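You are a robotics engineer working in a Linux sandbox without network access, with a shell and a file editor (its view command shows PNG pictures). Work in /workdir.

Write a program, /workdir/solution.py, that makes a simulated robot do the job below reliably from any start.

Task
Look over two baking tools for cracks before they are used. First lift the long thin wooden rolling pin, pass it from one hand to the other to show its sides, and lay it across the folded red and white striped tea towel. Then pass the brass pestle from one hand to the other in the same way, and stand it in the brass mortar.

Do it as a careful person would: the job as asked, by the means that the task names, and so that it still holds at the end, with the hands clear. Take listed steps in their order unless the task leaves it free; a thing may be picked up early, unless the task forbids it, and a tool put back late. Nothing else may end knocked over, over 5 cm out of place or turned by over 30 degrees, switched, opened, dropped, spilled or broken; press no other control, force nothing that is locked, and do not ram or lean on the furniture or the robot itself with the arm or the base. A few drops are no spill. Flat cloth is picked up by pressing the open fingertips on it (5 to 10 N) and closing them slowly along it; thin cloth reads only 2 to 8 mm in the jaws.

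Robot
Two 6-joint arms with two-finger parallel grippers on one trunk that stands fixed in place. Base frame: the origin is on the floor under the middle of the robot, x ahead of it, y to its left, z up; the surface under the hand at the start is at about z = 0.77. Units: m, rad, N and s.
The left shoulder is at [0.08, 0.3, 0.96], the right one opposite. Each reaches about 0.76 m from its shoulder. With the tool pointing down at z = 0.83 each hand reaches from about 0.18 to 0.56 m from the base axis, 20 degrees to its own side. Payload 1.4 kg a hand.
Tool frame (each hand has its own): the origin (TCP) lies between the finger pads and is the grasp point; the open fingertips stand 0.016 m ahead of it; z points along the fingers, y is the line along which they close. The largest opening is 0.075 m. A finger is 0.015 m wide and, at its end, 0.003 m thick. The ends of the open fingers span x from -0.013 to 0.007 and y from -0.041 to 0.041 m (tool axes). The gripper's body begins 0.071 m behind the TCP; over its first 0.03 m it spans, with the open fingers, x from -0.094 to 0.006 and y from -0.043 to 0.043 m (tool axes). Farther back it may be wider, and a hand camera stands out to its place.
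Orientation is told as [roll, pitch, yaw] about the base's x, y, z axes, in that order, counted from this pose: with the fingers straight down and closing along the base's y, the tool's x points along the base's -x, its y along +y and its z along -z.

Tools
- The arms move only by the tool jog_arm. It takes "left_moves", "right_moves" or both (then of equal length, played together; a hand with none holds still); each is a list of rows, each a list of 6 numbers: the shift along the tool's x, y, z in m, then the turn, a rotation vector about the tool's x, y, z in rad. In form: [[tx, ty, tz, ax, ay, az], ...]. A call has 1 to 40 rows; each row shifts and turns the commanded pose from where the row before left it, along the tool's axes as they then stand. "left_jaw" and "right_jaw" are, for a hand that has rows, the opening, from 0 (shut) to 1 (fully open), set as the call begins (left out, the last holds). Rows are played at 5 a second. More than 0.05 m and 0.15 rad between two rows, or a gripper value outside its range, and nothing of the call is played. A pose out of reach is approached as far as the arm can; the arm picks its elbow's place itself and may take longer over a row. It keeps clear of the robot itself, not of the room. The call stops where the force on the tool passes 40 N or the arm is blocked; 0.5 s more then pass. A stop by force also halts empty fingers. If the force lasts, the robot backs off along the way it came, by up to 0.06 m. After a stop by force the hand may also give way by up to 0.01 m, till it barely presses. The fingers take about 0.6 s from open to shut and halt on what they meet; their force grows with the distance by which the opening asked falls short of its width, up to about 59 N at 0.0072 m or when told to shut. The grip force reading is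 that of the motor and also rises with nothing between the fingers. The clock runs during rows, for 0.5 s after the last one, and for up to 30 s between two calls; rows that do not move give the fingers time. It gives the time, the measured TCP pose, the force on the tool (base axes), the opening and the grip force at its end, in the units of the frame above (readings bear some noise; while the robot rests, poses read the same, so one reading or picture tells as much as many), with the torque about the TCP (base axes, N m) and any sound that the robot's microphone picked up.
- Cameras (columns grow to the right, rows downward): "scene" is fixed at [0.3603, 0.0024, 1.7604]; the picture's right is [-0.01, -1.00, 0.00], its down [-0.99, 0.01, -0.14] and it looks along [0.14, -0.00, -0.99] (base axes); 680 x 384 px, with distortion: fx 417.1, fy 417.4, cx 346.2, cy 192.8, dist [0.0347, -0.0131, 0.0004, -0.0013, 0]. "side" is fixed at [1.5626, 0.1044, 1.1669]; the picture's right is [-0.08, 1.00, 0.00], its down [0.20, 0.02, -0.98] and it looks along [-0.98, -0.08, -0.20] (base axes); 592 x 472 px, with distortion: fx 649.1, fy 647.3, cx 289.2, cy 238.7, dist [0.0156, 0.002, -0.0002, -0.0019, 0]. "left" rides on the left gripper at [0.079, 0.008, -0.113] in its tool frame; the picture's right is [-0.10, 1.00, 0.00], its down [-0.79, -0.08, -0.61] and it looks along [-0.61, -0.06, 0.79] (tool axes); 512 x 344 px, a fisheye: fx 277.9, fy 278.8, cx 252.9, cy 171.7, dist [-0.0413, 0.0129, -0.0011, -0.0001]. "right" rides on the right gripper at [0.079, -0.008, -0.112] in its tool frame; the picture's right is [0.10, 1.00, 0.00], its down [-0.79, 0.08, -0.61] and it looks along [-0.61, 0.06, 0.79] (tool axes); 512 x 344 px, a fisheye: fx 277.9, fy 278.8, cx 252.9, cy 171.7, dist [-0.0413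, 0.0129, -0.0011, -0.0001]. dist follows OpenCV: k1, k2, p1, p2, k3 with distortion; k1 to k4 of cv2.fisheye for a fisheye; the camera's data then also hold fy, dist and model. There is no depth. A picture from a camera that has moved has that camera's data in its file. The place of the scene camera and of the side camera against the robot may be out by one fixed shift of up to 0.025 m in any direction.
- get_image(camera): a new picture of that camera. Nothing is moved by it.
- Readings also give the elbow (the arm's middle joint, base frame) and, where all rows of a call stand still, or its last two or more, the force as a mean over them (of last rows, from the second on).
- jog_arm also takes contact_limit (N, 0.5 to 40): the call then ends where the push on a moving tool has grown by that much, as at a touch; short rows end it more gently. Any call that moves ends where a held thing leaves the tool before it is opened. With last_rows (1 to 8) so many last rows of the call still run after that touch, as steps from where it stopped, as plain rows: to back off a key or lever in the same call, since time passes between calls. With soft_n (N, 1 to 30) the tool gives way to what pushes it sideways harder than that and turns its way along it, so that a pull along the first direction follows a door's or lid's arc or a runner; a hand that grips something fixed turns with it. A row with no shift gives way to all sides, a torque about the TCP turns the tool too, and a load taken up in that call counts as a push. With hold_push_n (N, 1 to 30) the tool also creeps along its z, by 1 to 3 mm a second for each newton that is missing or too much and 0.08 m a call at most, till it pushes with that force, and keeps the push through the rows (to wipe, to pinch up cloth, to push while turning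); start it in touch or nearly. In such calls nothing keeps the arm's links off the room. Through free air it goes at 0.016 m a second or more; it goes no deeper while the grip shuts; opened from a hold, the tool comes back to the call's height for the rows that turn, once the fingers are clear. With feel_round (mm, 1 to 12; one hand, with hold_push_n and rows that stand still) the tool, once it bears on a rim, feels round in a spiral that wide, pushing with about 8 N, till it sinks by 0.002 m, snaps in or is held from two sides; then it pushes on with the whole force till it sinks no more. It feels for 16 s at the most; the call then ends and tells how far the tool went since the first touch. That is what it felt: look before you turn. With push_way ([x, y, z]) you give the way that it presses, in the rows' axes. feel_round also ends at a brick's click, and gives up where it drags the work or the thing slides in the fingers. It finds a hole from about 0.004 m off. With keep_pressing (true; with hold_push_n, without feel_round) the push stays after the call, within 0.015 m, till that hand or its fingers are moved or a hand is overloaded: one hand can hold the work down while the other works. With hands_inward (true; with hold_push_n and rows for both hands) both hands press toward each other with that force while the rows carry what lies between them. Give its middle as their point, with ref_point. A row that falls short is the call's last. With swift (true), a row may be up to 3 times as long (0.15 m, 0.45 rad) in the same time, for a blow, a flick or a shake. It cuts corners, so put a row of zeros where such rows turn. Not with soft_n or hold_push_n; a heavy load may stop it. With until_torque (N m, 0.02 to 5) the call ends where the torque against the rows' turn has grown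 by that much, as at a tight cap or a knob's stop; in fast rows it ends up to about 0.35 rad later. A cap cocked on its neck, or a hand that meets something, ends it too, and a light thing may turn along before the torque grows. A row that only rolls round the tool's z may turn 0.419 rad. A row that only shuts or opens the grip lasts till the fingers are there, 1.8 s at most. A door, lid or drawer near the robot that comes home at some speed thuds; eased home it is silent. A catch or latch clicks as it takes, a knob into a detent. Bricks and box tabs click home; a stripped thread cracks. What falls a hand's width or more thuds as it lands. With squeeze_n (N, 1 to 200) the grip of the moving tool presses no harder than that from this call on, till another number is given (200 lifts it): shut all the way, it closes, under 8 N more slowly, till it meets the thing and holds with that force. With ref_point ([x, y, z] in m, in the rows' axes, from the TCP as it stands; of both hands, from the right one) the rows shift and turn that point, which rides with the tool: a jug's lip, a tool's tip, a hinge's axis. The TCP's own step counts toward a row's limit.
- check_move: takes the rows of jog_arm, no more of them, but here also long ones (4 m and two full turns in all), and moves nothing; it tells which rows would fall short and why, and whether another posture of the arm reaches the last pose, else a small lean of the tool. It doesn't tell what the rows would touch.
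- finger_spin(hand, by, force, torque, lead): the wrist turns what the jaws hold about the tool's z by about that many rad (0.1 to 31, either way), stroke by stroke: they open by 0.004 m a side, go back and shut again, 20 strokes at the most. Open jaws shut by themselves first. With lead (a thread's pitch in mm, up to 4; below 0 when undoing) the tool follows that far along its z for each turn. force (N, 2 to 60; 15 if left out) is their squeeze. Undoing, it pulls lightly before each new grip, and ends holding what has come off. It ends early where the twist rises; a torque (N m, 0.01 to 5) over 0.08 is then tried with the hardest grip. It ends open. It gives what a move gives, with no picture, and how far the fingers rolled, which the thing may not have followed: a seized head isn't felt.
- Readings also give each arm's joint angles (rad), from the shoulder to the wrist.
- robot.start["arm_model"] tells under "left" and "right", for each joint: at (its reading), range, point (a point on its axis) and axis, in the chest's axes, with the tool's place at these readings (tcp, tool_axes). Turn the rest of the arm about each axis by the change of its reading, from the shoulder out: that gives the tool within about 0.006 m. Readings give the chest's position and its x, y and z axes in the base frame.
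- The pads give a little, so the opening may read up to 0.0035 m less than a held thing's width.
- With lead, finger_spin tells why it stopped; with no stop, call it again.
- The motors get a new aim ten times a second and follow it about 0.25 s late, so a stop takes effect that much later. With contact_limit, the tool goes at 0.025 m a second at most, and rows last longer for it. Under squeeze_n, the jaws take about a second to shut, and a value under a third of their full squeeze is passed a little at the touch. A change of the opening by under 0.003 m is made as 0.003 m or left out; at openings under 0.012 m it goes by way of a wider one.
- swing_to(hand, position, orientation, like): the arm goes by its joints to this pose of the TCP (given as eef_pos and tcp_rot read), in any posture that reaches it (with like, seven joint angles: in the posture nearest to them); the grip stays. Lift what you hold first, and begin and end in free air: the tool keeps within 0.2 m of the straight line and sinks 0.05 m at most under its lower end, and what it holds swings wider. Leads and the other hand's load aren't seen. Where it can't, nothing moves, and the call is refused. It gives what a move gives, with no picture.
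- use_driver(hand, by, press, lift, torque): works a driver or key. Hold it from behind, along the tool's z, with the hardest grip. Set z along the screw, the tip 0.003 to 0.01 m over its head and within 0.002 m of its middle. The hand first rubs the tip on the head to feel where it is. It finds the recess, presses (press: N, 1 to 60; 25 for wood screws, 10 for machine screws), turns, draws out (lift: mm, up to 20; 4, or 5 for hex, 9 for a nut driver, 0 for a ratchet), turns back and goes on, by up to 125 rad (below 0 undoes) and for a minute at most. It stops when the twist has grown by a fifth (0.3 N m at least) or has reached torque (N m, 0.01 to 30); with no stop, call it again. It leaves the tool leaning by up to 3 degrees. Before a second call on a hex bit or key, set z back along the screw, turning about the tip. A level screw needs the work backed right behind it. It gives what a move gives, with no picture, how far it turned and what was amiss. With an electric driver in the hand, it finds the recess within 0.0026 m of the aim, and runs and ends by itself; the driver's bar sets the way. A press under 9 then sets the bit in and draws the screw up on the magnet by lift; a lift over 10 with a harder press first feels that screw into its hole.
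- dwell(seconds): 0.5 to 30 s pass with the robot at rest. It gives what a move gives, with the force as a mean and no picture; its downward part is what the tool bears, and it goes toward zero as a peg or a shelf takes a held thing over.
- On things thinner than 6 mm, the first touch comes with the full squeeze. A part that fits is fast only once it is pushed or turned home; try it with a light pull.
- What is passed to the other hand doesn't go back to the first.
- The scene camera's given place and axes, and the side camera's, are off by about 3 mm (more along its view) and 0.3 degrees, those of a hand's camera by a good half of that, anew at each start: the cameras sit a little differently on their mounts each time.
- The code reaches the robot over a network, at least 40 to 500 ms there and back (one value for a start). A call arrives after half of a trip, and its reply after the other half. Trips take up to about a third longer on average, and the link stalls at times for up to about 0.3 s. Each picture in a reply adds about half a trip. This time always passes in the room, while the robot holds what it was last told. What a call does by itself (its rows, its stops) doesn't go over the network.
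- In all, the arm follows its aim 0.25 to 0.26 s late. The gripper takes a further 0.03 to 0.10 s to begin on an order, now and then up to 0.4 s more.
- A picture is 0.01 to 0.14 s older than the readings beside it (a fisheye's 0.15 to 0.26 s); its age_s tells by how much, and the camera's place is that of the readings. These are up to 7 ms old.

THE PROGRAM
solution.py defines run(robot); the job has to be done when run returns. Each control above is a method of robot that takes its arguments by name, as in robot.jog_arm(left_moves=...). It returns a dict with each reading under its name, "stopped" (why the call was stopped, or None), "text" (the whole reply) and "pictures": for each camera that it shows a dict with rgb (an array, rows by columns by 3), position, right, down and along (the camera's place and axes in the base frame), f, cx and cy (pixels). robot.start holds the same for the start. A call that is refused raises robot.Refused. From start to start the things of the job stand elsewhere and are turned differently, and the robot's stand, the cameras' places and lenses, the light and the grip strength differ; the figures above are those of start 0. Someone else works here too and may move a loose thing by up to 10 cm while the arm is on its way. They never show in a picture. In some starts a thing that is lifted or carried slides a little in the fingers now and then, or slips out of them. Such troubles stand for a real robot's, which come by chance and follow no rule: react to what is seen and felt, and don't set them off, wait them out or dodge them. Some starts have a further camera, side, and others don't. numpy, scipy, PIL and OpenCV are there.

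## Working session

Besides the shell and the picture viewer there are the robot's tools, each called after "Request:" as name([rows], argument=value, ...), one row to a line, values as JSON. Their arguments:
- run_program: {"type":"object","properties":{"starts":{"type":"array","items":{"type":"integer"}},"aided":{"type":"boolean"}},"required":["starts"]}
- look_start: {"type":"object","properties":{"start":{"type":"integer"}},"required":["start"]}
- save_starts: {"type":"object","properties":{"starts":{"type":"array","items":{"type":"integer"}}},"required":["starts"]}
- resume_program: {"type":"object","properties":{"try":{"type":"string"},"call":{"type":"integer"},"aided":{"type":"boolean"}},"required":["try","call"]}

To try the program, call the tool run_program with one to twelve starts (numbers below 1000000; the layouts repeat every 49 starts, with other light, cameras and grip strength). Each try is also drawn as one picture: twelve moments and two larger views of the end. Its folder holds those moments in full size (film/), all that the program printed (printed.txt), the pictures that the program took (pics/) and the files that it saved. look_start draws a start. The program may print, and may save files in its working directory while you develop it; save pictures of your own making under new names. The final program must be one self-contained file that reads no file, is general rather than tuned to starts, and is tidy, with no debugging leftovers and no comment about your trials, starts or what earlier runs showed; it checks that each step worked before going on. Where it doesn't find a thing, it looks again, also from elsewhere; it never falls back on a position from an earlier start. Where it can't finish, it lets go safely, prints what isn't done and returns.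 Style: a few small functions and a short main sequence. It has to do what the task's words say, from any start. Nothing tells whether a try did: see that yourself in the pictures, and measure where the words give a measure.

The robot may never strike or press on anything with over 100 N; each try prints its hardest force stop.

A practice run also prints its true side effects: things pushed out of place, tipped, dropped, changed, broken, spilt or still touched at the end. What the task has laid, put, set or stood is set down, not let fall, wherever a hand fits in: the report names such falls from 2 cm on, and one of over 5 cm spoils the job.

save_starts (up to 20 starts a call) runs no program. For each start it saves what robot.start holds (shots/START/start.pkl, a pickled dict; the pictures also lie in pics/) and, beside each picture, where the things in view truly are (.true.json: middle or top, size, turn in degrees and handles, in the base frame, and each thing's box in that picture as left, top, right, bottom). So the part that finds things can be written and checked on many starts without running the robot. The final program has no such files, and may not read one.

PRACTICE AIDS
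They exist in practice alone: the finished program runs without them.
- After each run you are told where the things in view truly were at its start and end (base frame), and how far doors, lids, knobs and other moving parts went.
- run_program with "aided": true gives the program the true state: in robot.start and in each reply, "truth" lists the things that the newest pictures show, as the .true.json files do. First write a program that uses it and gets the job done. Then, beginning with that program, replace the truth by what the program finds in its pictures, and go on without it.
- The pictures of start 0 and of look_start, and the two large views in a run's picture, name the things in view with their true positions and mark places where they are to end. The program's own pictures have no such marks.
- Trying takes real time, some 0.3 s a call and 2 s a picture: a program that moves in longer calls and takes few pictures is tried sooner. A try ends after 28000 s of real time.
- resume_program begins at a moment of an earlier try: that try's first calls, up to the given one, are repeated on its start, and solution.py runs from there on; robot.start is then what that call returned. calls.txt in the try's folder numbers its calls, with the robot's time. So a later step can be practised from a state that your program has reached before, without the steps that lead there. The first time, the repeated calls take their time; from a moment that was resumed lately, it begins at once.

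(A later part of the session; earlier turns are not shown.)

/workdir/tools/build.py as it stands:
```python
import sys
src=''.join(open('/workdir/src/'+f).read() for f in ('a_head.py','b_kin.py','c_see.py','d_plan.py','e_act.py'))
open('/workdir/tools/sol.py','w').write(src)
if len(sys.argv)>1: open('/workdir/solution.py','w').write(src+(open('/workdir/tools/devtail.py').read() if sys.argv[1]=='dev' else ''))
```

View /workdir/runs/025_start6878/film.png

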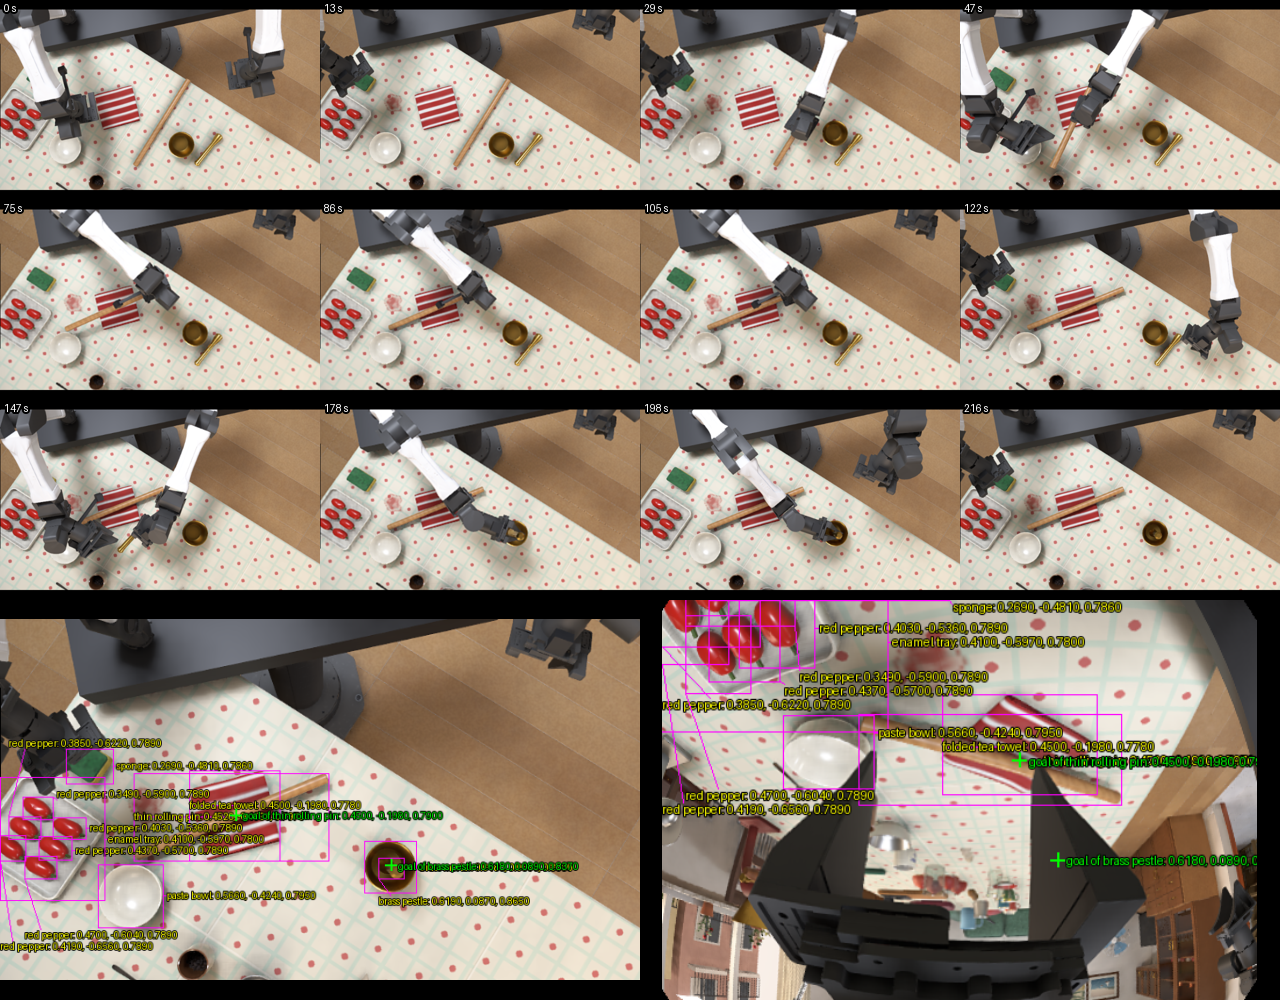

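```bash
cd /workdir; export OMP_NUM_THREADS=1; python tools/build.py final; wc solution.py; python -m py_compile solution.py && echo ok; sed -n 1,420p solution.py
```

```text
 1209  7511 58954 solution.py
ok
"""Look over a rolling pin and a pestle: pass each from hand to hand, then lay the pin across
the tea towel and stand the pestle in the mortar.

All places are reckoned in the frame of the overhead camera. The dots of the tablecloth tie the
hand cameras, and through them the arms, to that frame. The pose of a thing is (middle, axis),
that of a tool (place, axes); a grip is the pose of a thing in the tool's frame.
"""
from copy import copy
from dataclasses import dataclass

import cv2
import numpy as np
from scipy.ndimage import binary_fill_holes, distance_transform_edt, median as labelled_median
from scipy.optimize import least_squares
from scipy.spatial import cKDTree
from scipy.spatial.transform import Rotation, Slerp

TABLE, CLUTTER_TOP = 0.77, 0.86
AHEAD, LEFT, UP = np.eye(3)


@dataclass(eq=False)
class Shape:
    """Half widths r at the stations s along a thing's axis, counted from its middle; the height
    of its middle when it rests, and the station of its centre of mass."""
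    name: str
    colour: str
    s: list
    r: list
    height: float
    balance: float = 0.0
    weight: float = 0.0


PIN = Shape("rolling pin", "wood", [-0.21, 0.21], [0.011, 0.011], 0.011, weight=1.1)
PESTLE = Shape("pestle", "brass", [-0.081, -0.075, -0.059, -0.033, 0.057, 0.074, 0.081],
               [0.008, 0.016, 0.0145, 0.0085, 0.01, 0.012, 0.005], 0.014, -0.013, 4.0)
MORTAR = Shape("mortar", "brass", [-0.0385, -0.022, 0.015, 0.0385], [0.042, 0.036, 0.04, 0.049], 0.0385)
TOWEL = Shape("tea towel", "red", [-0.08, 0.08], [0.08, 0.08], 0.0085)
PLACES = {PIN: TOWEL, PESTLE: MORTAR}
TOWEL_TOP, MORTAR_FLOOR = TABLE + 2 * TOWEL.height, TABLE + 0.017


class Trouble(Exception):
    """A step did not work out."""


class NoWay(Trouble):
    """A step cannot be planned as things are."""


# ---------------------------------------------------------------- geometry

def length(v):
    return np.sqrt(np.einsum("...i,...i->...", v, v))


def unit(v):
    return v / (length(v)[..., None] + 1e-12)


def vector(*parts):
    return np.stack(np.broadcast_arrays(*parts), -1)


def level(heading):
    return vector(np.cos(heading), np.sin(heading), 0.0)


def ramp(value, low, high):
    return np.clip((value - low) / (high - low), 0, 1)


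def spin(turn):
    return Rotation.from_rotvec(turn).as_matrix()


def twist(R):
    return Rotation.from_matrix(R).as_rotvec()


def back(R):
    return np.swapaxes(R, -1, -2)


def apply(R, v):
    return np.einsum("...ij,...j->...i", R, v)


def about(axis, angle):
    """Rotation matrices about a coordinate axis."""
    R, i, j = np.zeros(np.shape(angle) + (3, 3)), (axis + 1) % 3, (axis + 2) % 3
    R[..., axis, axis] = 1
    R[..., i, i] = R[..., j, j] = np.cos(angle)
    R[..., j, i], R[..., i, j] = np.sin(angle), -np.sin(angle)
    return R


def frame(axis, toward):
    across = unit(np.cross(axis, toward))
    return np.stack(np.broadcast_arrays(axis, across, np.cross(axis, across)), -1)


def grip_at(station, lean, way):
    """The grip at `station` of a rod, with the fingers leaning along it. The sign of `way` tells
    which of its ends lies on the camera's side."""
    axis = np.copysign(1, way)[..., None] * vector(-np.cos(lean), 0.0, np.sin(lean))
    return -station[..., None] * axis, axis


def holding(grip, pose, toward):
    """The tool that holds a thing at `pose`, its fingers pointing as near `toward` as can be."""
    axes = frame(pose[1], toward) @ back(frame(grip[1], UP))
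    return pose[0] - apply(axes, grip[0]), axes


def carried(grip, tool):
    return tool[0] + apply(tool[1], grip[0]), apply(tool[1], grip[1])


def in_hand(pose, tool):
    return apply(back(tool[1]), pose[0] - tool[0]), apply(back(tool[1]), pose[1])


def outside(*excess):
    """Signed distance to a box, from the excess over its size along each of its axes."""
    return np.sqrt(sum(np.maximum(e, 0) ** 2 for e in excess)) + np.minimum(np.maximum.reduce(excess), 0)


def apart(balls, others):
    """The gap between each ball (x, y, z, radius) and the nearest of the others."""
    a, b = balls[..., :3], others[..., :3]
    square = length(a)[..., None] ** 2 + length(b)[..., None, :] ** 2 - 2 * a @ back(b)
    return (np.sqrt(abs(square)) - others[..., None, :, 3]).min(-1) - balls[..., 3]


def placed(balls, place, axes):
    centres = place[..., None, :] + balls[:, :3] @ back(axes)
    return vector(*np.moveaxis(centres, -1, 0), balls[:, 3])


def rod_balls(shape, pose):
    stations = np.linspace(shape.s[0] + 0.009, shape.s[-1] - 0.009, int(shape.s[-1] / 0.009))
    centres = pose[0][..., None, :] + stations[:, None] * pose[1][..., None, :]
    return vector(*np.moveaxis(centres, -1, 0), np.interp(stations, shape.s, shape.r))


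# ---------------------------------------------------------------- the arms

# The elbow is kept well short of straight, where the arm loses control of it.
LIMITS = np.array([[-2.5, -1.535, 0.52, -1.535, -1.535, -2.059], [2.5, 2.059, 3.054, 1.535, 1.535, 2.059]])
JOINT_AXES = (2, 1, 1, 1, 0, 2)
LINKS = np.array([[20, 0, 0], [0, 0, 264], [-60, 0, 245], [0, 0, 74], [0, 0, 0], [44, 0, 166.4]]) / 1000
GIVE = np.array([0.0, 0.0125, 0.0125, 0.07, 0.07, 0.07])
CAMERA, JAWS = np.array([0.079, 0, -0.113]), 0.075

# Balls (x, y, z, radius in mm) that cover a finger, with y counted from its pad, and the links.
FINGER = np.array([[0, 2, 10, 6], [-3, 5, -2, 9], [-17, 5, -8, 9], [-3, 9, -18, 11], [-30, 9, -22, 11],
                   [-5, 12, -38, 13], [-45, 12, -38, 13], [-7, 12, -60, 14], [-40, 12, -60, 14],
                   [-64, 12, -50, 13], [-85, 12, -64, 14]]) / 1000
COVER = {1: [[0, 0, z, 50] for z in (0, -66, -132, -198)],
         2: [[0, 0, z, 46] for z in (0, -61, -122, -184)],
         3: [[0, 0, 0, 42], [-60, 0, 0, 42]],
         5: [[x, y, -88, 22] for x in (-14, -46, -78) for y in (-24, 24)]
         + [[-44, 0, -125, 42], [15, 0, -124, 10], [45, 0, -124, 10], [85, 0, -120, 22]]}


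class Arm:
    """An arm and what it holds. Its joints read with offsets and its root is shifted; this error
    is learnt from the hand camera."""

    def __init__(self, hand, reply):
        self.hand, self.side = hand, 1 if hand == "left" else -1
        self.root = np.array([0.06, 0.3 * self.side, 0.96])
        self.error, self.fixes, self.play = np.zeros(9), [], 0.015
        self.load = self.other = None
        self.read(reply)
        self.aim = self.joints

    def read(self, reply):
        q, sign = reply[self.hand + "_joint angles"], -self.side
        self.joints = np.array([sign * q[0], q[1], q[3], q[4], sign * (q[5] - np.pi / 2), sign * q[6]])
        self.gap = reply[self.hand + "_finger_gap"]

    def chain(self, joints, error):
        """The far end and the axes of each link."""
        place, axes, frames = self.root + error[6:], np.eye(3), []
        for axis, link, angle in zip(JOINT_AXES, LINKS, np.moveaxis(joints + error[:6], -1, 0)):
            axes = axes @ about(axis, angle)
            place = place + axes @ link
            frames.append((place, axes))
        return frames

    def tool(self, joints=None):
        return self.chain(self.joints if joints is None else joints, self.error)[-1]

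    def as_read(self, joints):
        return self.chain(joints, np.zeros(9))[-1]

    def reach(self, place, axes):
        """Joint readings for tool poses; NaN where the arm is too short."""
        x, y, z = np.moveaxis(place - axes @ LINKS[5] - self.root - self.error[6:], -1, 0)
        yaw = np.arctan2(y, x)
        hand = about(2, -yaw) @ axes
        pitch = np.arctan2(hand[..., 0, 2], hand[..., 2, 2]) % (2 * np.pi)
        out = np.hypot(x, y) - LINKS[0, 0] - LINKS[3, 2] * np.sin(pitch)
        up = z - LINKS[3, 2] * np.cos(pitch)
        upper, fore = length(LINKS[1:3])
        with np.errstate(invalid="ignore"):
            bend = np.arccos((out ** 2 + up ** 2 - upper ** 2 - fore ** 2) / (2 * upper * fore))
        shoulder = np.arctan2(out, up) - np.arctan2(fore * np.sin(bend), upper + fore * np.cos(bend))
        elbow = bend - np.arctan2(LINKS[2, 0], LINKS[2, 2])
        swivel, roll = -np.arcsin(hand[..., 1, 2].clip(-1, 1)), np.arctan2(hand[..., 1, 0], hand[..., 1, 1])
        return vector(yaw, shoulder, elbow, pitch - shoulder - elbow, swivel, roll) - self.error[:6]

    def balls(self, joints, gap):
        """Balls that cover the links and, last, the fingers."""
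        frames, finger = self.chain(joints, self.error), FINGER + [0, gap / 2, 0, 0]
        parts = [placed(np.array(balls) / 1000, *frames[link]) for link, balls in COVER.items()]
        return np.concatenate(parts + [placed(finger * [1, sign, 1, 1], *frames[5]) for sign in (1, -1)], -2)

    def body(self):
        """Balls that cover the arm and its load as they are now."""
        load = [rod_balls(self.load[0], carried(self.load[1], self.tool()))] if self.load else []
        return np.concatenate([self.balls(self.joints, self.gap)] + load)

    def sag(self, joints):
        """How far the joints stay behind their aim under the load's weight."""
        if not self.load:
            return 0.0
        shape, grip = self.load
        middle, axis = carried(grip, self.tool(joints[..., None, :] + 1e-3 * np.eye(7, 6, -1)))
        height = (middle + shape.balance * axis)[..., 2]
        return GIVE * shape.weight * (height[..., 1:] - height[..., :1]) / 1e-3

    def learn(self, place, axes, covariance):
        """Take in a true pose of the tool at the present joints; the newest counts most."""
        self.fixes.append((self.joints, place, axes, covariance))
        joints, places, turns, covariances = map(np.array, zip(*self.fixes))
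        doubt = np.r_[np.full(len(joints) - 1, 3.0), 1][:, None, None] * np.diag(np.repeat([0.001, 0.004], 3))
        weights = np.linalg.inv(np.linalg.cholesky(covariances + doubt ** 2))

        def misses(error):
            p, R = self.chain(joints, error)[-1]
            return np.r_[apply(weights, np.c_[p - places, twist(R @ back(turns))]).ravel(),
                         error / [0.03, 0.03, 0.03, 0.05, 0.05, 0.05, 0.02, 0.02, 0.012]]

        self.error = least_squares(misses, self.error, x_scale=0.01).x
        if not self.other.fixes:
            self.other.error[6:] = place - self.as_read(self.joints)[0]


# ---------------------------------------------------------------- pictures

CELL = 0.0025
GRID = np.stack(np.meshgrid(np.arange(0.1, 1.05, CELL), np.arange(-0.65, 0.6, CELL), indexing="ij"), -1)


def disc(size):
    return cv2.getStructuringElement(cv2.MORPH_ELLIPSE, (int(size) | 1, int(size) | 1))


def morph(image, operation, size):
    return cv2.morphologyEx(image.astype(np.float32), operation, disc(size))


def blur(image, sigma):
    return cv2.GaussianBlur(image.astype(np.float32), (0, 0), sigma)


class View:
    """A picture with its camera, and its colours as log ratios to the cloth's white."""

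    def __init__(self, picture):
        self.place = np.array(picture["position"], float)
        self.axes = np.array([picture["right"], picture["down"], picture["along"]], float).T
        self.focal = np.array([picture["f"], picture.get("fy", picture["f"])])
        self.centre = np.array([picture["cx"], picture["cy"]])
        self.lens = np.r_[picture.get("dist", []), np.zeros(5)][:5]
        self.fisheye, self.anchored = picture.get("model") == "fisheye", True
        rgb = blur(picture["rgb"], 0.6) + 6
        pale = (rgb.min(2) > 0.72 * rgb.max(2)) & (rgb.min(2) > 0.5 * np.percentile(rgb, 90))
        tone = np.log(rgb / np.median(rgb[pale] if pale.any() else rgb.reshape(-1, 3), 0))
        self.red, self.yellow, self.light = tone[..., 0] - tone[..., 1], tone[..., 1] - tone[..., 2], tone[..., 1]
        self.sight = self.unproject(np.indices(rgb.shape[1::-1]).T.astype(float))
        self.hidden = (self.light < -0.7) & (abs(self.red) < 0.2) & (self.yellow < 0.15)

    def bend(self, angle):
        return np.polyval(np.r_[self.lens[3::-1], 1], angle ** 2)

    def project(self, points):
        x, y, z = np.moveaxis((points - self.place) @ self.axes, -1, 0)
        if self.fisheye:
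            radius = np.hypot(x, y) + 1e-12
            angle = np.minimum(np.arctan2(radius, z), 1.5)
            return vector(x, y) * (angle * self.bend(angle) / radius)[..., None] * self.focal + self.centre
        k1, k2, p1, p2, k3 = self.lens
        x, y = np.clip([x, y] / np.maximum(z, 1e-3), -1.3, 1.3)
        q = x * x + y * y
        gain = 1 + q * (k1 + q * (k2 + q * k3)) + 2 * (p1 * y + p2 * x)
        return vector(x * gain + p2 * q, y * gain + p1 * q) * self.focal + self.centre

    def unproject(self, pixels):
        """Rays in the camera's axes."""
        plane = (pixels - self.centre) / self.focal
        if self.fisheye:
            angle = radius = length(plane) + 1e-12
            for _ in range(4):
                angle = radius / self.bend(angle)
            return np.dstack([plane * (np.sin(angle) / radius)[..., None], np.cos(angle)])
        plane = cv2.undistortPoints(plane.reshape(-1, 1, 2), np.eye(3), self.lens).reshape(plane.shape)
        return unit(vector(plane[..., 0], plane[..., 1], 1.0))

    def carry(self, pivot, shift, turn):
        self.place, self.axes = pivot + shift + turn @ (self.place - pivot), turn @ self.axes

    def covered(self, balls):
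        """The pixels that look at any of the balls."""
        towards = (balls[:, :3] - self.place) @ self.axes
        clear = length(towards) > balls[:, 3] + 0.03
        tangent = np.sqrt(length(towards[clear]) ** 2 - balls[clear, 3] ** 2)
        return (self.sight.astype(np.float32) @ (towards[clear].T / tangent).astype(np.float32) > 1).any(-1)

    def from_above(self, image, z):
        """The image laid onto GRID at height z; zero where the camera does not see it well."""
        points = vector(GRID[..., 0], GRID[..., 1], z)
        uv = self.project(points).astype(np.float32)
        steep = length(points - self.place) < 3 * (self.place[2] - z)
        return cv2.remap(image.astype(np.float32), uv[..., 0], uv[..., 1], cv2.INTER_LINEAR) * steep

    def evidence(self, colour, scale=0.0, slender=False):
        """+1 where the colour shows, -1 where it does not, 0 where the view is blocked. Streaks of
        glare tell nothing either, nor do wide patches if the thing is slender. `scale` is in px/m."""
        hue = self.red / np.maximum(self.yellow, 0.01)
        wood = ramp(self.yellow, 0.06, 0.2) * ramp(hue, 0.6, 0.75) * ramp(hue, 1.9, 1.4)
        brass = ramp(self.yellow, 0.1, 0.3) * ramp(hue, -0.15, 0.0) * ramp(hue, 0.7, 0.55)
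        red = ramp(self.red - np.maximum(self.yellow, 0), 0.12, 0.27)
        match, blocked = {"wood": wood, "brass": brass, "red": red}[colour], self.hidden
        if colour == "brass":
            match = morph(match, cv2.MORPH_CLOSE, 7 if self.fisheye else 3)
            blocked = blocked | (self.light > 0.35) | binary_fill_holes(match > 0.5)
        if colour == "red":
            blocked = blocked | (np.maximum(wood, brass) > 0.5)
        blocked = (blocked | (morph(match > 0.5, cv2.MORPH_CLOSE, 0.011 * scale) > 0)) & (match < 0.5)
        if slender:
            blocked |= morph(match > 0.5, cv2.MORPH_OPEN, 0.047 * scale) > 0
        fringe = (morph(match > 0.5, cv2.MORPH_DILATE, 0.012 * scale) > 0) & (match < 0.5)
        return ((2 * match - 1) * ~blocked * (1 - 0.6 * fringe)).astype(np.float32)


def on_table(place, rays):
    """Where rays meet the table, as complex numbers."""
    points = place + rays * ((TABLE - place[..., 2:]) / np.minimum(rays[..., 2:], -0.02))
    return points[..., 0] + 1j * points[..., 1]


# ---------------------------------------------------------------- the tablecloth

def dot_rays(view):
    """Rays to the red dots of the tablecloth."""
    bump = morph(blur(view.red - 0.6 * np.maximum(view.yellow, 0), 0.5), cv2.MORPH_TOPHAT, 41 if view.fisheye else 13)
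    count, labels, boxes, _ = cv2.connectedComponentsWithStats((bump > 0.25).astype(np.uint8))
    dots = []
    for label, (x, y, w, h, area) in enumerate(boxes):
        if not 6 <= area <= 1500 or min(x, y, bump.shape[1] - x - w, bump.shape[0] - y - h) == 0:
            continue
        box = np.s_[y:y + h, x:x + w]
        rays, weights = view.sight[box][labels[box] == label] @ view.axes.T, bump[box][labels[box] == label] - 0.2
        points = on_table(view.place, rays)
        narrow, wide = 4 * np.sqrt(abs(np.linalg.eigvalsh(np.cov(points.real, points.imag))))
        if rays[:, 2].max() < -0.12 and narrow > 0.007 and wide < min(0.026, 2.2 * narrow):
            dots.append(unit(weights @ rays))
    return np.reshape(dots, (-1, 3))


def find_lattice(view):
    """Step and origin (complex numbers) of the square lattice of dots, or None."""
    dots = on_table(view.place, dot_rays(view))
    if len(dots) < 20:
        return None
    points, middle = vector(dots.real, dots.imag), dots.mean()
    gaps, nearest = cKDTree(points).query(points, 5)
    steps, pitch = (dots[nearest[:, 1:]] - dots[:, None]).ravel(), np.median(gaps[:, 1:3])
    step = pitch * np.exp(0.25j * np.angle(np.sum(steps[abs(abs(steps) / pitch - 1) < 0.1] ** 4)))
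    cells = (dots[np.argsort(abs(dots - middle))[:25]] - middle) / step
    phase = np.angle(np.exp(2j * np.pi * vector(cells.real, cells.imag)).sum(0)) / (2 * np.pi)
    origin = middle + step * complex(*phase)
    for reach in (0.25, 0.4, 0.8):
        cells = (dots - origin) / step
        good = (abs(cells - np.round(cells)) < 0.1) & (abs(dots - origin) < reach)
        if good.sum() < 6:
            return None
        step, origin = np.linalg.lstsq(vector(np.round(cells[good]), 1), dots[good], rcond=None)[0]
    return step, origin


def register(view, lattice, pivot, play):
    """The shift and the turn about `pivot` that put the view's dots on the lattice, with their
    covariance, or None. `play` is the shift's likely size; a large one needs many dots."""
    step, origin = lattice
    rays = dot_rays(view)
    rays = rays[abs(on_table(view.place, rays) - complex(*view.place[:2])) < 0.6]
    if len(rays) < 8:
        return None

    def cast(x):
        R = spin(x[..., 3:])
        place, turned = (pivot + x[..., :3] + apply(R, view.place - pivot))[..., None, :], rays @ back(R)
        return place, turned, (on_table(place, turned) - origin) / step

    def misses(x, cells):
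        place, turned, _ = cast(x)
        nodes = np.round(cells) * step + origin
        return (unit(vector(nodes.real, nodes.imag, TABLE) - place) - turned) * view.focal[0]

    tries = np.random.default_rng(0).normal(size=(8000, 6)) * [0, 0, 0.4, 3.5, 3.5, 5] * play
    cells = cast(tries)[2]
    waves = np.exp(2j * np.pi * np.stack([cells.real, cells.imag])) @ rays[:, 2] / rays[:, 2].sum()
    slips = [1, 1j] @ np.angle(waves) / (2 * np.pi) * step
    best = np.argmax(abs(waves).sum(0) - 0.02 * abs(slips / play) ** 2)
```

```bash
cd /workdir; sed -n 420,830p solution.py
```

```text
    best = np.argmax(abs(waves).sum(0) - 0.02 * abs(slips / play) ** 2)
    x = tries[best] - [slips[best].real, slips[best].imag, 0, 0, 0, 0]
    for _ in range(3):
        whole = np.round(complex(*x[:2]) / step) * step
        x[:2] -= whole.real, whole.imag
        cells = cast(x)[2]
        result = least_squares(lambda y: np.r_[misses(y, cells).ravel(), y / play / [1, 1, 0.7, 8, 8, 8]],
                               x, loss="cauchy", f_scale=1.5, x_scale=0.01)
        x = result.x
    if (length(misses(x, cast(x)[2])) < 1.5).sum() < max(8, 0.6 * len(rays), 6.5 * length(x[:3]) / play):
        return None
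    return x[:3], spin(x[3:]), np.linalg.inv(result.jac.T @ result.jac)


def bare_cloth(views, lattice):
    """The cells of GRID in which some view shows the cloth's pattern."""
    cells = (GRID[..., 0] + 1j * GRID[..., 1] - lattice[1]) / lattice[0]
    label = (cells.real % 1 * 24).astype(int) % 24 * 24 + (cells.imag % 1 * 24).astype(int) % 24
    plain = [view.from_above((abs(view.yellow) < 0.12) & ~view.hidden, TABLE) > 0.9 for view in views]

    def detail(maps):
        return np.dstack([(layer - blur(layer, 3)).clip(-0.05, 0.05) for layer in maps])

    def common(one, other):
        return blur((one * other).sum(-1), 3) + 1e-4

    maps = [[view.from_above(layer, TABLE) for layer in (view.red, 0.4 * view.light)] for view in views]
    pattern = detail([labelled_median(layer[plain[0]], label[plain[0]], np.arange(24 * 24))[label] for layer in maps[0]])
    alike = [common(seen, pattern) > 0.7 * np.sqrt(common(seen, seen) * common(pattern, pattern)) for seen in map(detail, maps)]
    return np.logical_and(alike, plain).any(0)


# ---------------------------------------------------------------- finding things

RESTING = np.array([0.02, 0.02, 0.001, 0.004, 0.004, 0.2])
STANDING = np.array([0.01, 0.01, 0.003, 0.2, 0.2, 0.2])
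HELD = np.array([0.008, 0.003, 0.008, 0.025, 0.1, 0.025])
SEEN = 0.25


def depth_inside(shape, middle, axis, place, rays):
    """How far (m) each ray passes inside the outline of a turned thing."""
    s, r = np.array(shape.s)[:, None], np.array(shape.r)[:, None]
    offset, cos = middle - place, rays @ axis
    sin = np.sqrt(np.maximum(1 - cos ** 2, 1e-6))
    aside = abs(rays @ np.cross(axis, offset)) / sin
    along = (cos * (rays @ offset) - axis @ offset) / sin
    body = np.minimum(np.interp(along / sin, shape.s, shape.r) - aside, s[-1] * sin - abs(along))
    squash = r * np.maximum(abs(cos), 0.02)
    x, y = aside / r, (along - s * sin) / squash
    size = np.hypot(x, y)
    return np.maximum(body, ((1 - size) * size / (np.hypot(x / r, y / squash) + 1e-9)).max(0))


def clues(view, shape, point, others):
    """The view's evidence for a thing near `point`, without the other things of its colour."""
    distance = np.clip(length(point - view.place), 0.1, 0.2 if view.fisheye else None)
    evidence = view.evidence(shape.colour, view.focal[0] / distance, shape is PIN)
    for other, pose in others.items():
        if other is not shape and other.colour == shape.colour:
            near = view.covered(np.r_[pose[0], other.s[-1] + 0.03][None])
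            evidence[near] *= depth_inside(other, *pose, view.place, view.sight[near] @ view.axes.T) < -0.003
    return evidence


def sighting(view, evidence, shape, pose):
    """The camera's place, rays near the thing's expected outline, the evidence of each, and their
    spacing at the thing."""
    near, stride = view.covered(rod_balls(shape, pose) + [0, 0, 0, 0.03]) & (evidence != 0), 1 + view.fisheye
    if view.fisheye:
        near[::2] = near[:, ::2] = False
    return view.place, view.sight[near] @ view.axes.T, evidence[near], stride * length(pose[0] - view.place) / view.focal[0]


def fit(shape, pose, spread, views, others, axes=np.eye(3)):
    """Fit a thing's outline to the views, from `pose`. `spread` holds the likely shifts along and
    turns about `axes`. Returns the pose and its merit: about 1 for each view that shows all of it."""
    def moved(x):
        return pose[0] + axes @ (x * spread)[:3], spin(axes @ (x * spread)[3:]) @ pose[1]

    x, maps = np.zeros(6), [clues(view, shape, pose[0], others) for view in views]
    for soft in (0.006, 0.003, 0.0):
        seen = [sighting(view, evidence, shape, moved(x)) for view, evidence in zip(views, maps)]

        def misfit(y):
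            trial = moved(y)
            return np.concatenate([(np.tanh(depth_inside(shape, *trial, place, rays) / max(soft, min(spacing, 0.003))) - shows)
                                   * min(spacing / 0.006, 0.4) for place, rays, shows, spacing in seen] + [y])

        x = least_squares(misfit, x, max_nfev=10, ftol=1e-4, xtol=1e-3).x
    inside = np.concatenate([shows[depth_inside(shape, *moved(x), place, rays) > 0] * spacing ** 2
                             for place, rays, shows, spacing in seen])
    return moved(x), np.minimum(inside, 2.5 * inside).sum() / (4 * np.mean(shape.r) * shape.s[-1])


def likeliest(shape, poses, doubts, views, others):
    """The one of many poses that lies on most of the thing's colour, less its doubt."""
    ring = np.array([[s, 0.6 * r * y, 0.6 * r * z, 0] for s, _, _, r in rod_balls(shape, (0 * UP, AHEAD))
                     for y, z in ((-1, 0), (1, 0), (0, -1), (0, 1))])
    points, point = placed(ring, poses[0], frame(poses[1], UP + 1e-3 * LEFT))[..., :3], poses[0][np.argmin(doubts)]
    scores = sum(cv2.remap(clues(view, shape, point, others), view.project(points).astype(np.float32), None, cv2.INTER_LINEAR)
                 for view in views)
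    best = np.argmax(scores.mean(1) - doubts)
    return poses[0][best], poses[1][best]


def search(evidence, shape, headings, bonus=0.0):
    """Best (score, place, heading) for a thing's footprint in a map over GRID."""
    offsets = np.arange(-int(1.5 * shape.s[-1] / CELL) - 4, int(1.5 * shape.s[-1] / CELL) + 5) * CELL
    best = (-np.inf,)
    for heading in headings:
        cells = (offsets[:, None] + 1j * offsets) * np.exp(-1j * heading)
        stencil = abs(cells) < 0.045 if shape is MORTAR else abs(cells.imag) < np.interp(cells.real, shape.s, shape.r, 0, 0)
        score = cv2.filter2D(evidence, -1, stencil.astype(np.float32) / stencil.sum(), borderType=cv2.BORDER_CONSTANT) + bonus
        if score.max() > best[0]:
            best = score.max(), GRID[np.unravel_index(score.argmax(), score.shape)], heading
    return best


def find_towel(views, before):
    """The pose of the striped square, or None. Later views only fill in what the earlier ones
    do not show, and the pose from before stands unless another fits clearly better."""
    total = np.zeros(GRID.shape[:2], np.float32)
    for view in views:
        evidence = view.from_above(view.evidence("red"), TOWEL_TOP)
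        stripes = morph(evidence, cv2.MORPH_CLOSE, 0.022 / CELL)
        striped = morph((stripes > 0.5) & (evidence < 0), cv2.MORPH_DILATE, 0.05 / CELL)
        total += np.where(stripes > 0, stripes * striped, stripes * (0.3 if view.fisheye else 1)) * (1 - abs(total))
    distance = 0.0 if before is None else length(GRID - before[0][:2])
    score, place, heading = search(total, TOWEL, np.radians(np.arange(0, 90, 5)), -ramp(distance, 0.13, 0.5))
    if before is not None and total[on_towel(vector(GRID[..., 0], GRID[..., 1], TABLE), before)].mean() > max(score - 0.1, 0.05):
        return before
    return (np.r_[place, TABLE + TOWEL.height], level(heading)) if score > 0.5 else None


def on_towel(point, towel, margin=0.0):
    return abs((point - towel[0]) @ frame(towel[1], UP))[..., :2].max(-1) < TOWEL.s[-1] - margin


def find_resting(shape, view, views, others, top):
    """Fits to the views of the mortar or a lying rod, at the likeliest place in one of them."""
    z, stride = TABLE + shape.height, {PIN: 2, PESTLE: 5, MORTAR: 180}[shape]
    evidence = view.from_above(view.evidence(shape.colour, view.focal[0] / (view.place[2] - z), shape is not MORTAR), z)
    score, place, heading = search(evidence, shape, np.radians(np.arange(0, 180, stride)), top - 1.0)
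    middle = np.r_[place, z]
    if shape is not MORTAR and TOWEL in others and on_towel(middle, others[TOWEL]):
        middle += (view.place - middle) * (TOWEL_TOP - TABLE) / (view.place[2] - z)
    guesses = {MORTAR: [UP], PIN: [level(heading)], PESTLE: [level(heading), -level(heading)]}[shape]
    return [fit(shape, (middle, axis), RESTING, views, others) for axis in guesses if score > 0.2]


def find_standing(views, others):
    """The best fit of the pestle in the mortar, upright or leaning on the rim."""
    foot = np.r_[others[MORTAR][0][:2], MORTAR_FLOOR]
    lean, heading = (part.ravel() for part in np.meshgrid(np.arange(0, 1, 0.1), np.radians(np.arange(0, 360, 6))))
    axes = unit(UP + lean[:, None] * level(heading))
    guess = likeliest(PESTLE, (foot + PESTLE.s[-1] * axes, axes), 0.1 * lean, views, others)
    pose, merit = fit(PESTLE, guess, STANDING, views, others)
    return pose, 1.5 * merit * (length(pose[0] + PESTLE.s[0] * pose[1] - foot) < 0.035)


def between_pads(grip):
    """The nearest grip that the pads allow."""
    middle, axis = grip[0] * [1, 0, 1], unit(grip[1] * [1, 0, 1])
    aside = middle - (middle @ axis) * axis
    return middle - aside * (1 - 0.008 / max(length(aside), 0.008)), axis


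def find_held(shape, grip, tool, views, others):
    """The grip as it is seen, or None: the rod may have slid or swung between the pads."""
    lean, slid = (part.ravel() for part in np.meshgrid(np.arange(-100, 101) * 0.015, np.arange(-4, 5) * 0.01))
    middle, axis = between_pads(grip)
    grips = apply(about(1, lean), middle + slid[:, None] * axis), apply(about(1, lean), axis)
    in_the_way = apart(rod_balls(shape, grips), np.array(COVER[5]) / 1000).min(1) < -0.005
    guess = likeliest(shape, carried(grips, tool), 0.3 * abs(lean) ** 0.5 + 3 * abs(slid) + in_the_way, views, others)
    kept, found = (fit(shape, pose, HELD, views, others, tool[1]) for pose in (carried((middle, axis), tool), guess))
    pose, merit = found if found[1] > kept[1] + 0.15 else kept
    return in_hand(pose, tool) if merit > SEEN else None


def locate(shape, views, others, before, top):
    """The pose of a thing that rests on the cells `top`, or None. Its pose before is preferred a little."""
    if shape is TOWEL:
        return find_towel(views, before)
    fits = []
    if before is not None:
        pose, merit = fit(shape, before, RESTING, views, others)
        fits.append((pose, merit + 0.2 * (length(pose[0] - before[0]) < 0.015)))
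    if shape is PESTLE and MORTAR in others:
        fits.append(find_standing(views, others))
    for view in views:
        fits += find_resting(shape, view, views, others, top)
        if any(merit > 0.8 for _, merit in fits):
            break
    pose, merit = max(fits, key=lambda found: found[1], default=(None, 0.0))
    return pose if merit > SEEN else None
# ---------------------------------------------------------------- planning

TRUNK = [([0.08, 0, 0.868], [0.12, 0.42, 0.028]), ([0, 0, 1.2], [0.06, 0.06, 0.5])]
OPENING, BLOCKED, ARM_BALLS = 0.05, 1000.0, 10
MARGINS = np.array([0.3, 0.3, 0.12, 0.3, 0.3, 0.3])
FINGERTIPS = np.array([[x, y * (OPENING / 2 + 0.003), 0.017, 0] for x in (-0.008, 0.007) for y in (-1, 1)])


def signed(mask):
    return (distance_transform_edt(mask) - distance_transform_edt(~mask)) * CELL


class Table:
    """The things of the job where they rest, and maps of the table top and the clutter on it."""

    def __init__(self):
        self.poses = {}
        self.clutter, self.edge, self.bare = np.full((3, *GRID.shape[:2]), -0.01)

    def chart_top(self, views, lattice):
        """Find the table's edge, and what is bare cloth or lies beyond the edge."""
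        self.bare = bare_cloth(views, lattice)
        hull = cv2.convexHull(cv2.findNonZero(morph(self.bare, cv2.MORPH_OPEN, 0.04 / CELL).astype(np.uint8)))
        self.edge = signed(cv2.fillConvexPoly(np.zeros(self.bare.shape, np.uint8), hull, 1) > 0)
        for view in views:
            self.bare |= (self.edge < 0.025) & (view.from_above(view.yellow > 0.1 if view.fisheye else view.light < 9, TABLE) > 0.5)

    def chart_clutter(self, eye):
        """Whatever is neither bare nor, as seen from `eye`, a known thing counts as clutter."""
        free, points = self.bare.copy(), vector(GRID[..., 0], GRID[..., 1], TABLE)
        for shape, pose in self.poses.items():
            for z in (0.0, shape.height, 2 * pose[0][2] - 2 * TABLE):
                free |= self.distance(shape, points + (eye - points) * z / (eye[2] - TABLE)) < 0.022
        self.clutter = signed(morph(free, cv2.MORPH_CLOSE, 0.015 / CELL) > 0) - 0.008

    def without(self, shape):
        rest = copy(self)
        rest.poses = {other: pose for other, pose in self.poses.items() if other is not shape}
        return rest

    @staticmethod
    def at(chart, points):
        cell = ((points[..., :2] - GRID[0, 0]) / CELL).round().astype(int).clip(0, np.array(chart.shape) - 1)
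        return chart[cell[..., 0], cell[..., 1]]

    def distance(self, shape, points, wall=1.0):
        middle, axis = self.poses[shape]
        along, across, third = np.moveaxis((points - middle) @ frame(axis, UP + 1e-3 * AHEAD), -1, 0)
        if shape is TOWEL:
            return outside(abs(along) - shape.s[-1], abs(across) - shape.r[0], abs(third) - shape.height)
        radial = np.hypot(across, third) - np.interp(along, shape.s, shape.r)
        return outside(np.maximum(radial, -radial - wall), abs(along) - shape.s[-1])

    def room(self, balls):
        """The gap between each ball and the table, whatever is on it and the robot's trunk.
        Clutter is only roughly known, so it never quite bars the way."""
        points = balls[..., :3]
        clutter = outside(self.at(self.clutter, points), points[..., 2] - CLUTTER_TOP)
        gaps = [points[..., 2] - TABLE, np.maximum(clutter, balls[..., 3] - 0.004)]
        gaps += [outside(*np.moveaxis(abs(points - middle) - half, -1, 0)) for middle, half in TRUNK]
        gaps += [self.distance(shape, points, 0.007 if shape is MORTAR else 1.0) for shape in self.poses]
        return np.minimum.reduce(gaps) - balls[..., 3]

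    def hazard(self, points):
        """How bad a place it is to hold something over: near the edge, or near other things."""
        below = points * [1, 1, 0] + TABLE * UP
        gaps = [self.at(self.clutter, below)] + [self.distance(shape, below) for shape in self.poses if shape is not TOWEL]
        return 5 * ramp(self.at(self.edge, below), 0.15, 0.0) + sum(3 * ramp(gap, 0.12, 0.0) ** 2 for gap in gaps)


def strain(table, arm, joints, gap, load=None, partner=None):
    """What it costs to stand so near the joints' ends, the things around and the partner's balls."""
    slack = np.minimum(joints - LIMITS[0], LIMITS[1] - joints)
    cost, fits = np.full(slack.shape[:-1], np.inf), (slack > 0).all(-1)
    balls = arm.balls(joints[fits], gap)
    room, links = np.full(balls.shape[:-1], np.inf), balls.shape[1] - 2 * len(FINGER)
    if load:
        grip = [np.broadcast_to(part, fits.shape + (3,))[fits] for part in load[1]]
        rod = rod_balls(load[0], carried(grip, arm.tool(joints[fits])))
        room = np.concatenate([room, apart(rod, balls[:, :links])], 1)
        balls = np.concatenate([balls, rod], 1)
    if partner is not None:
        berth = 0.03 * (np.arange(balls.shape[1]) < ARM_BALLS)
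        room = np.minimum(room, apart(balls, partner if partner.ndim == 2 else partner[fits]) - berth)
    room = np.minimum(room, table.room(balls))
    cost[fits] = ((np.maximum(1 - room / 0.04, 0) ** 3).sum(1) + 12 * ramp(room[:, :links].min(1), 0.025, -0.005) ** 2
                  + 2 * ramp(room.min(1), 0.0, -0.005) ** 2 + BLOCKED * (room.min(1) < -0.005)
                  + 8 * (ramp(slack[fits], MARGINS, 0) ** 3).sum(1))
    return cost


def cheapest(trial, bounds, count=2500, rounds=5):
    """Evolve parameters within their bounds to the least cost. trial(*parameters) gives the costs
    and further arrays; those of the best are returned."""
    random, (low, high) = np.random.default_rng(0), np.array(bounds, float).T
    x = np.vstack([(low + high) / 2, random.uniform(low, high, (3 * count, len(low)))])
    for size in 0.12 * 0.55 ** np.arange(rounds):
        elite = x[np.argsort(trial(*x.T)[0])[:max(count // 80, 5)]]
        young = random.choice(elite, count // 3) + random.normal(size=(count // 3, len(low))) * size * (high - low)
        x = np.vstack([elite, young.clip(low, high)])
    results = trial(*x.T)
    return [result[np.argmin(results[0])] for result in results]


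def travel_cost(arm, joints):
    return 0.4 * np.nan_to_num(length(joints - arm.joints))


def plan_way(table, arm, joints, gap, load, distance):
    """The joints at the far end of the freest straight way out from `joints`."""
    place, axes = arm.tool(joints)

    def trial(*direction):
        way = unit(vector(*direction))
        path = arm.reach(place + way[:, None] * np.linspace(0, distance, 9)[1:, None], axes)
        cost = strain(table, arm, path, gap, load, arm.other.body())
        return np.minimum(cost, 100 + cost / 100).mean(1) + 4 * (way @ axes[:, 1]) ** 2 - way @ (UP - axes[:, 2]), path[:, -1]

    cost, end = cheapest(trial, [(-1, 1)] * 3, 150, 4)
    if not np.isfinite(cost):
        raise NoWay(f"the {arm.hand} hand has no straight way there")
    return end


def plan_route(table, arm, goal):
    """A joint path to the goal, bent where it has to be, and with room for the load to sag."""
    t = np.linspace(0, 1, 26)[:, None]

    def trial(*bends):
        first, second = vector(*bends[:6])[:, None], vector(*bends[6:])[:, None]
        path = arm.joints + t * (goal - arm.joints) + np.sin(np.pi * t) * first + np.sin(2 * np.pi * t) * second
        cost = strain(table, arm, path[:, 1:-1], arm.gap, arm.load, arm.other.body()).sum(1)
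        if arm.load:
            tool = arm.tool(path[:, 1:-1])
            rod = rod_balls(arm.load[0], carried(arm.load[1], tool))
            rod[..., 2] = np.maximum(rod[..., 2] - 0.7 * length(rod[..., :3] - tool[0][..., None, :]), TABLE + 0.05)
            cost += ramp(table.room(rod).min(2), 0.02, -0.02).sum(1)
        return cost + 6 * (length(first) + 2 * length(second))[:, 0], cost, path

    _, cost, path = trial(*np.zeros((12, 1)))
    if cost[0] < 4:
        return path[0]
    _, cost, path = cheapest(trial, [(-0.6, 0.6)] * 6 + [(-0.2, 0.2)] * 6, 100)
    if cost > BLOCKED:
        raise NoWay(f"the {arm.hand} arm has no free way")
    return path


def plan_take(table, arm, shape, stations, leans, ways):
    """Cost and joints of the best grasp on a lying rod, with the fingertips down beside it."""
    pose = table.poses[shape]

    def trial(station, lean, way, tilt):
        toward = tilt[:, None] * np.cross(UP, pose[1]) - UP
        place, axes = holding(grip_at(station, lean, way), pose, toward)
        depth = (placed(FINGERTIPS, place, axes)[..., 2].min(1) - pose[0][2] + shape.height) / axes[:, 2, 2]
        joints = arm.reach(place - depth[:, None] * axes[..., 2], axes)
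        return (strain(table, arm, joints, OPENING) + travel_cost(arm, joints) + (tilt / 0.08) ** 2 + ((lean - np.mean(leans)) / 0.4) ** 2
                + ((station - np.mean(stations)) / np.ptp(stations) * 12) ** 2), joints

    return cheapest(trial, [stations, leans, ways, (-0.3, 0.3)])


def plan_put(table, arm, shape, rest, bounds, grip=None):
    """Cost, joints and grip to set a rod down. rest(*parameters) gives its pose, the way to point
    the fingers and a cost; without a grip, the best one is sought too."""
    def trial(station, lean, way, *parameters):
        held = grip or grip_at(station, lean, way)
        pose, toward, cost = rest(*parameters)
        joints = arm.reach(*holding(held, pose, toward))
        cost = cost + strain(table, arm, joints, OPENING, (shape, held)) + travel_cost(arm, joints)
        if grip is None:
            cost += ((station - np.mean(stations)) / np.ptp(stations) * 3) ** 2 + ((np.sign(way) * lean - np.mean(leans)) / 0.15) ** 2
        return cost, joints, *np.broadcast_arrays(*held, joints[:, :3])[:2]

    stations, leans, ways = PUTTING_GRIPS[shape]
    cost, joints, *held = cheapest(trial, [stations, leans, ways] + bounds)
    return cost, joints, held


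def lying_at(table, arm, shape, centre, play, steepest=0.0):
    """Ways to lay a rod down within `play` of `centre`, well away from the other things; the
    pestle with its head to the arm, as it has to lie to be taken for standing up. If it cannot
    be held level, one end may be set down first."""
    def rest(x, y, heading, tilt, steep):
        rise = steepest * (ramp(steep, 0.5, 1) - ramp(-steep, 0.5, 1))
        axis = np.sqrt(1 - rise ** 2)[:, None] * level(heading) + rise[:, None] * UP
        middle = centre + vector(x, y, shape.height + abs(rise) * shape.s[-1])
        cost = (6 * (x * x + y * y) / play ** 2 + (tilt / 0.15) ** 2 + 200 * abs(rise)
                + 50 * ramp(table.at(table.edge, middle), 0.07, 0.0))
        if shape is PESTLE:
            cost = cost - 5 * (axis * unit(middle - arm.root)).sum(1)
        for other in {MORTAR, PESTLE} & set(table.poses) - {shape}:
            gap = table.distance(other, rod_balls(shape, (middle, axis))[..., :3]).min(1)
            cost = cost + 8 * ramp(gap, 0.14, 0.0) ** 2
        return (middle, axis), tilt[:, None] * np.cross(UP, axis) - UP, cost

    return rest, [(-play, play), (-play, play), (-4, 4), (-0.5, 0.5), (-1, 1)]


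def standing_in(table, arm):
    """Ways to stand the pestle in the mortar; off centre or leaning only where reach demands it."""
    floor = np.r_[table.poses[MORTAR][0][:2], MORTAR_FLOOR]
    inward = unit((arm.root - floor) * [1, 1, 0])

    def rest(offset, tilt, heading):
        axis = unit(UP + np.maximum(tilt, 0)[:, None] * inward)
        middle = floor + offset[:, None] * inward + PESTLE.s[-1] * axis
        return (middle, axis), level(heading), (offset / 0.006) ** 2 + 150 * np.maximum(tilt, 0)

    return rest, [(0, 0.012), (-0.4, 0.3), (-2, 2)]


def plan_goal(table, arm, shape, grip=None):
    if shape is PESTLE:
```

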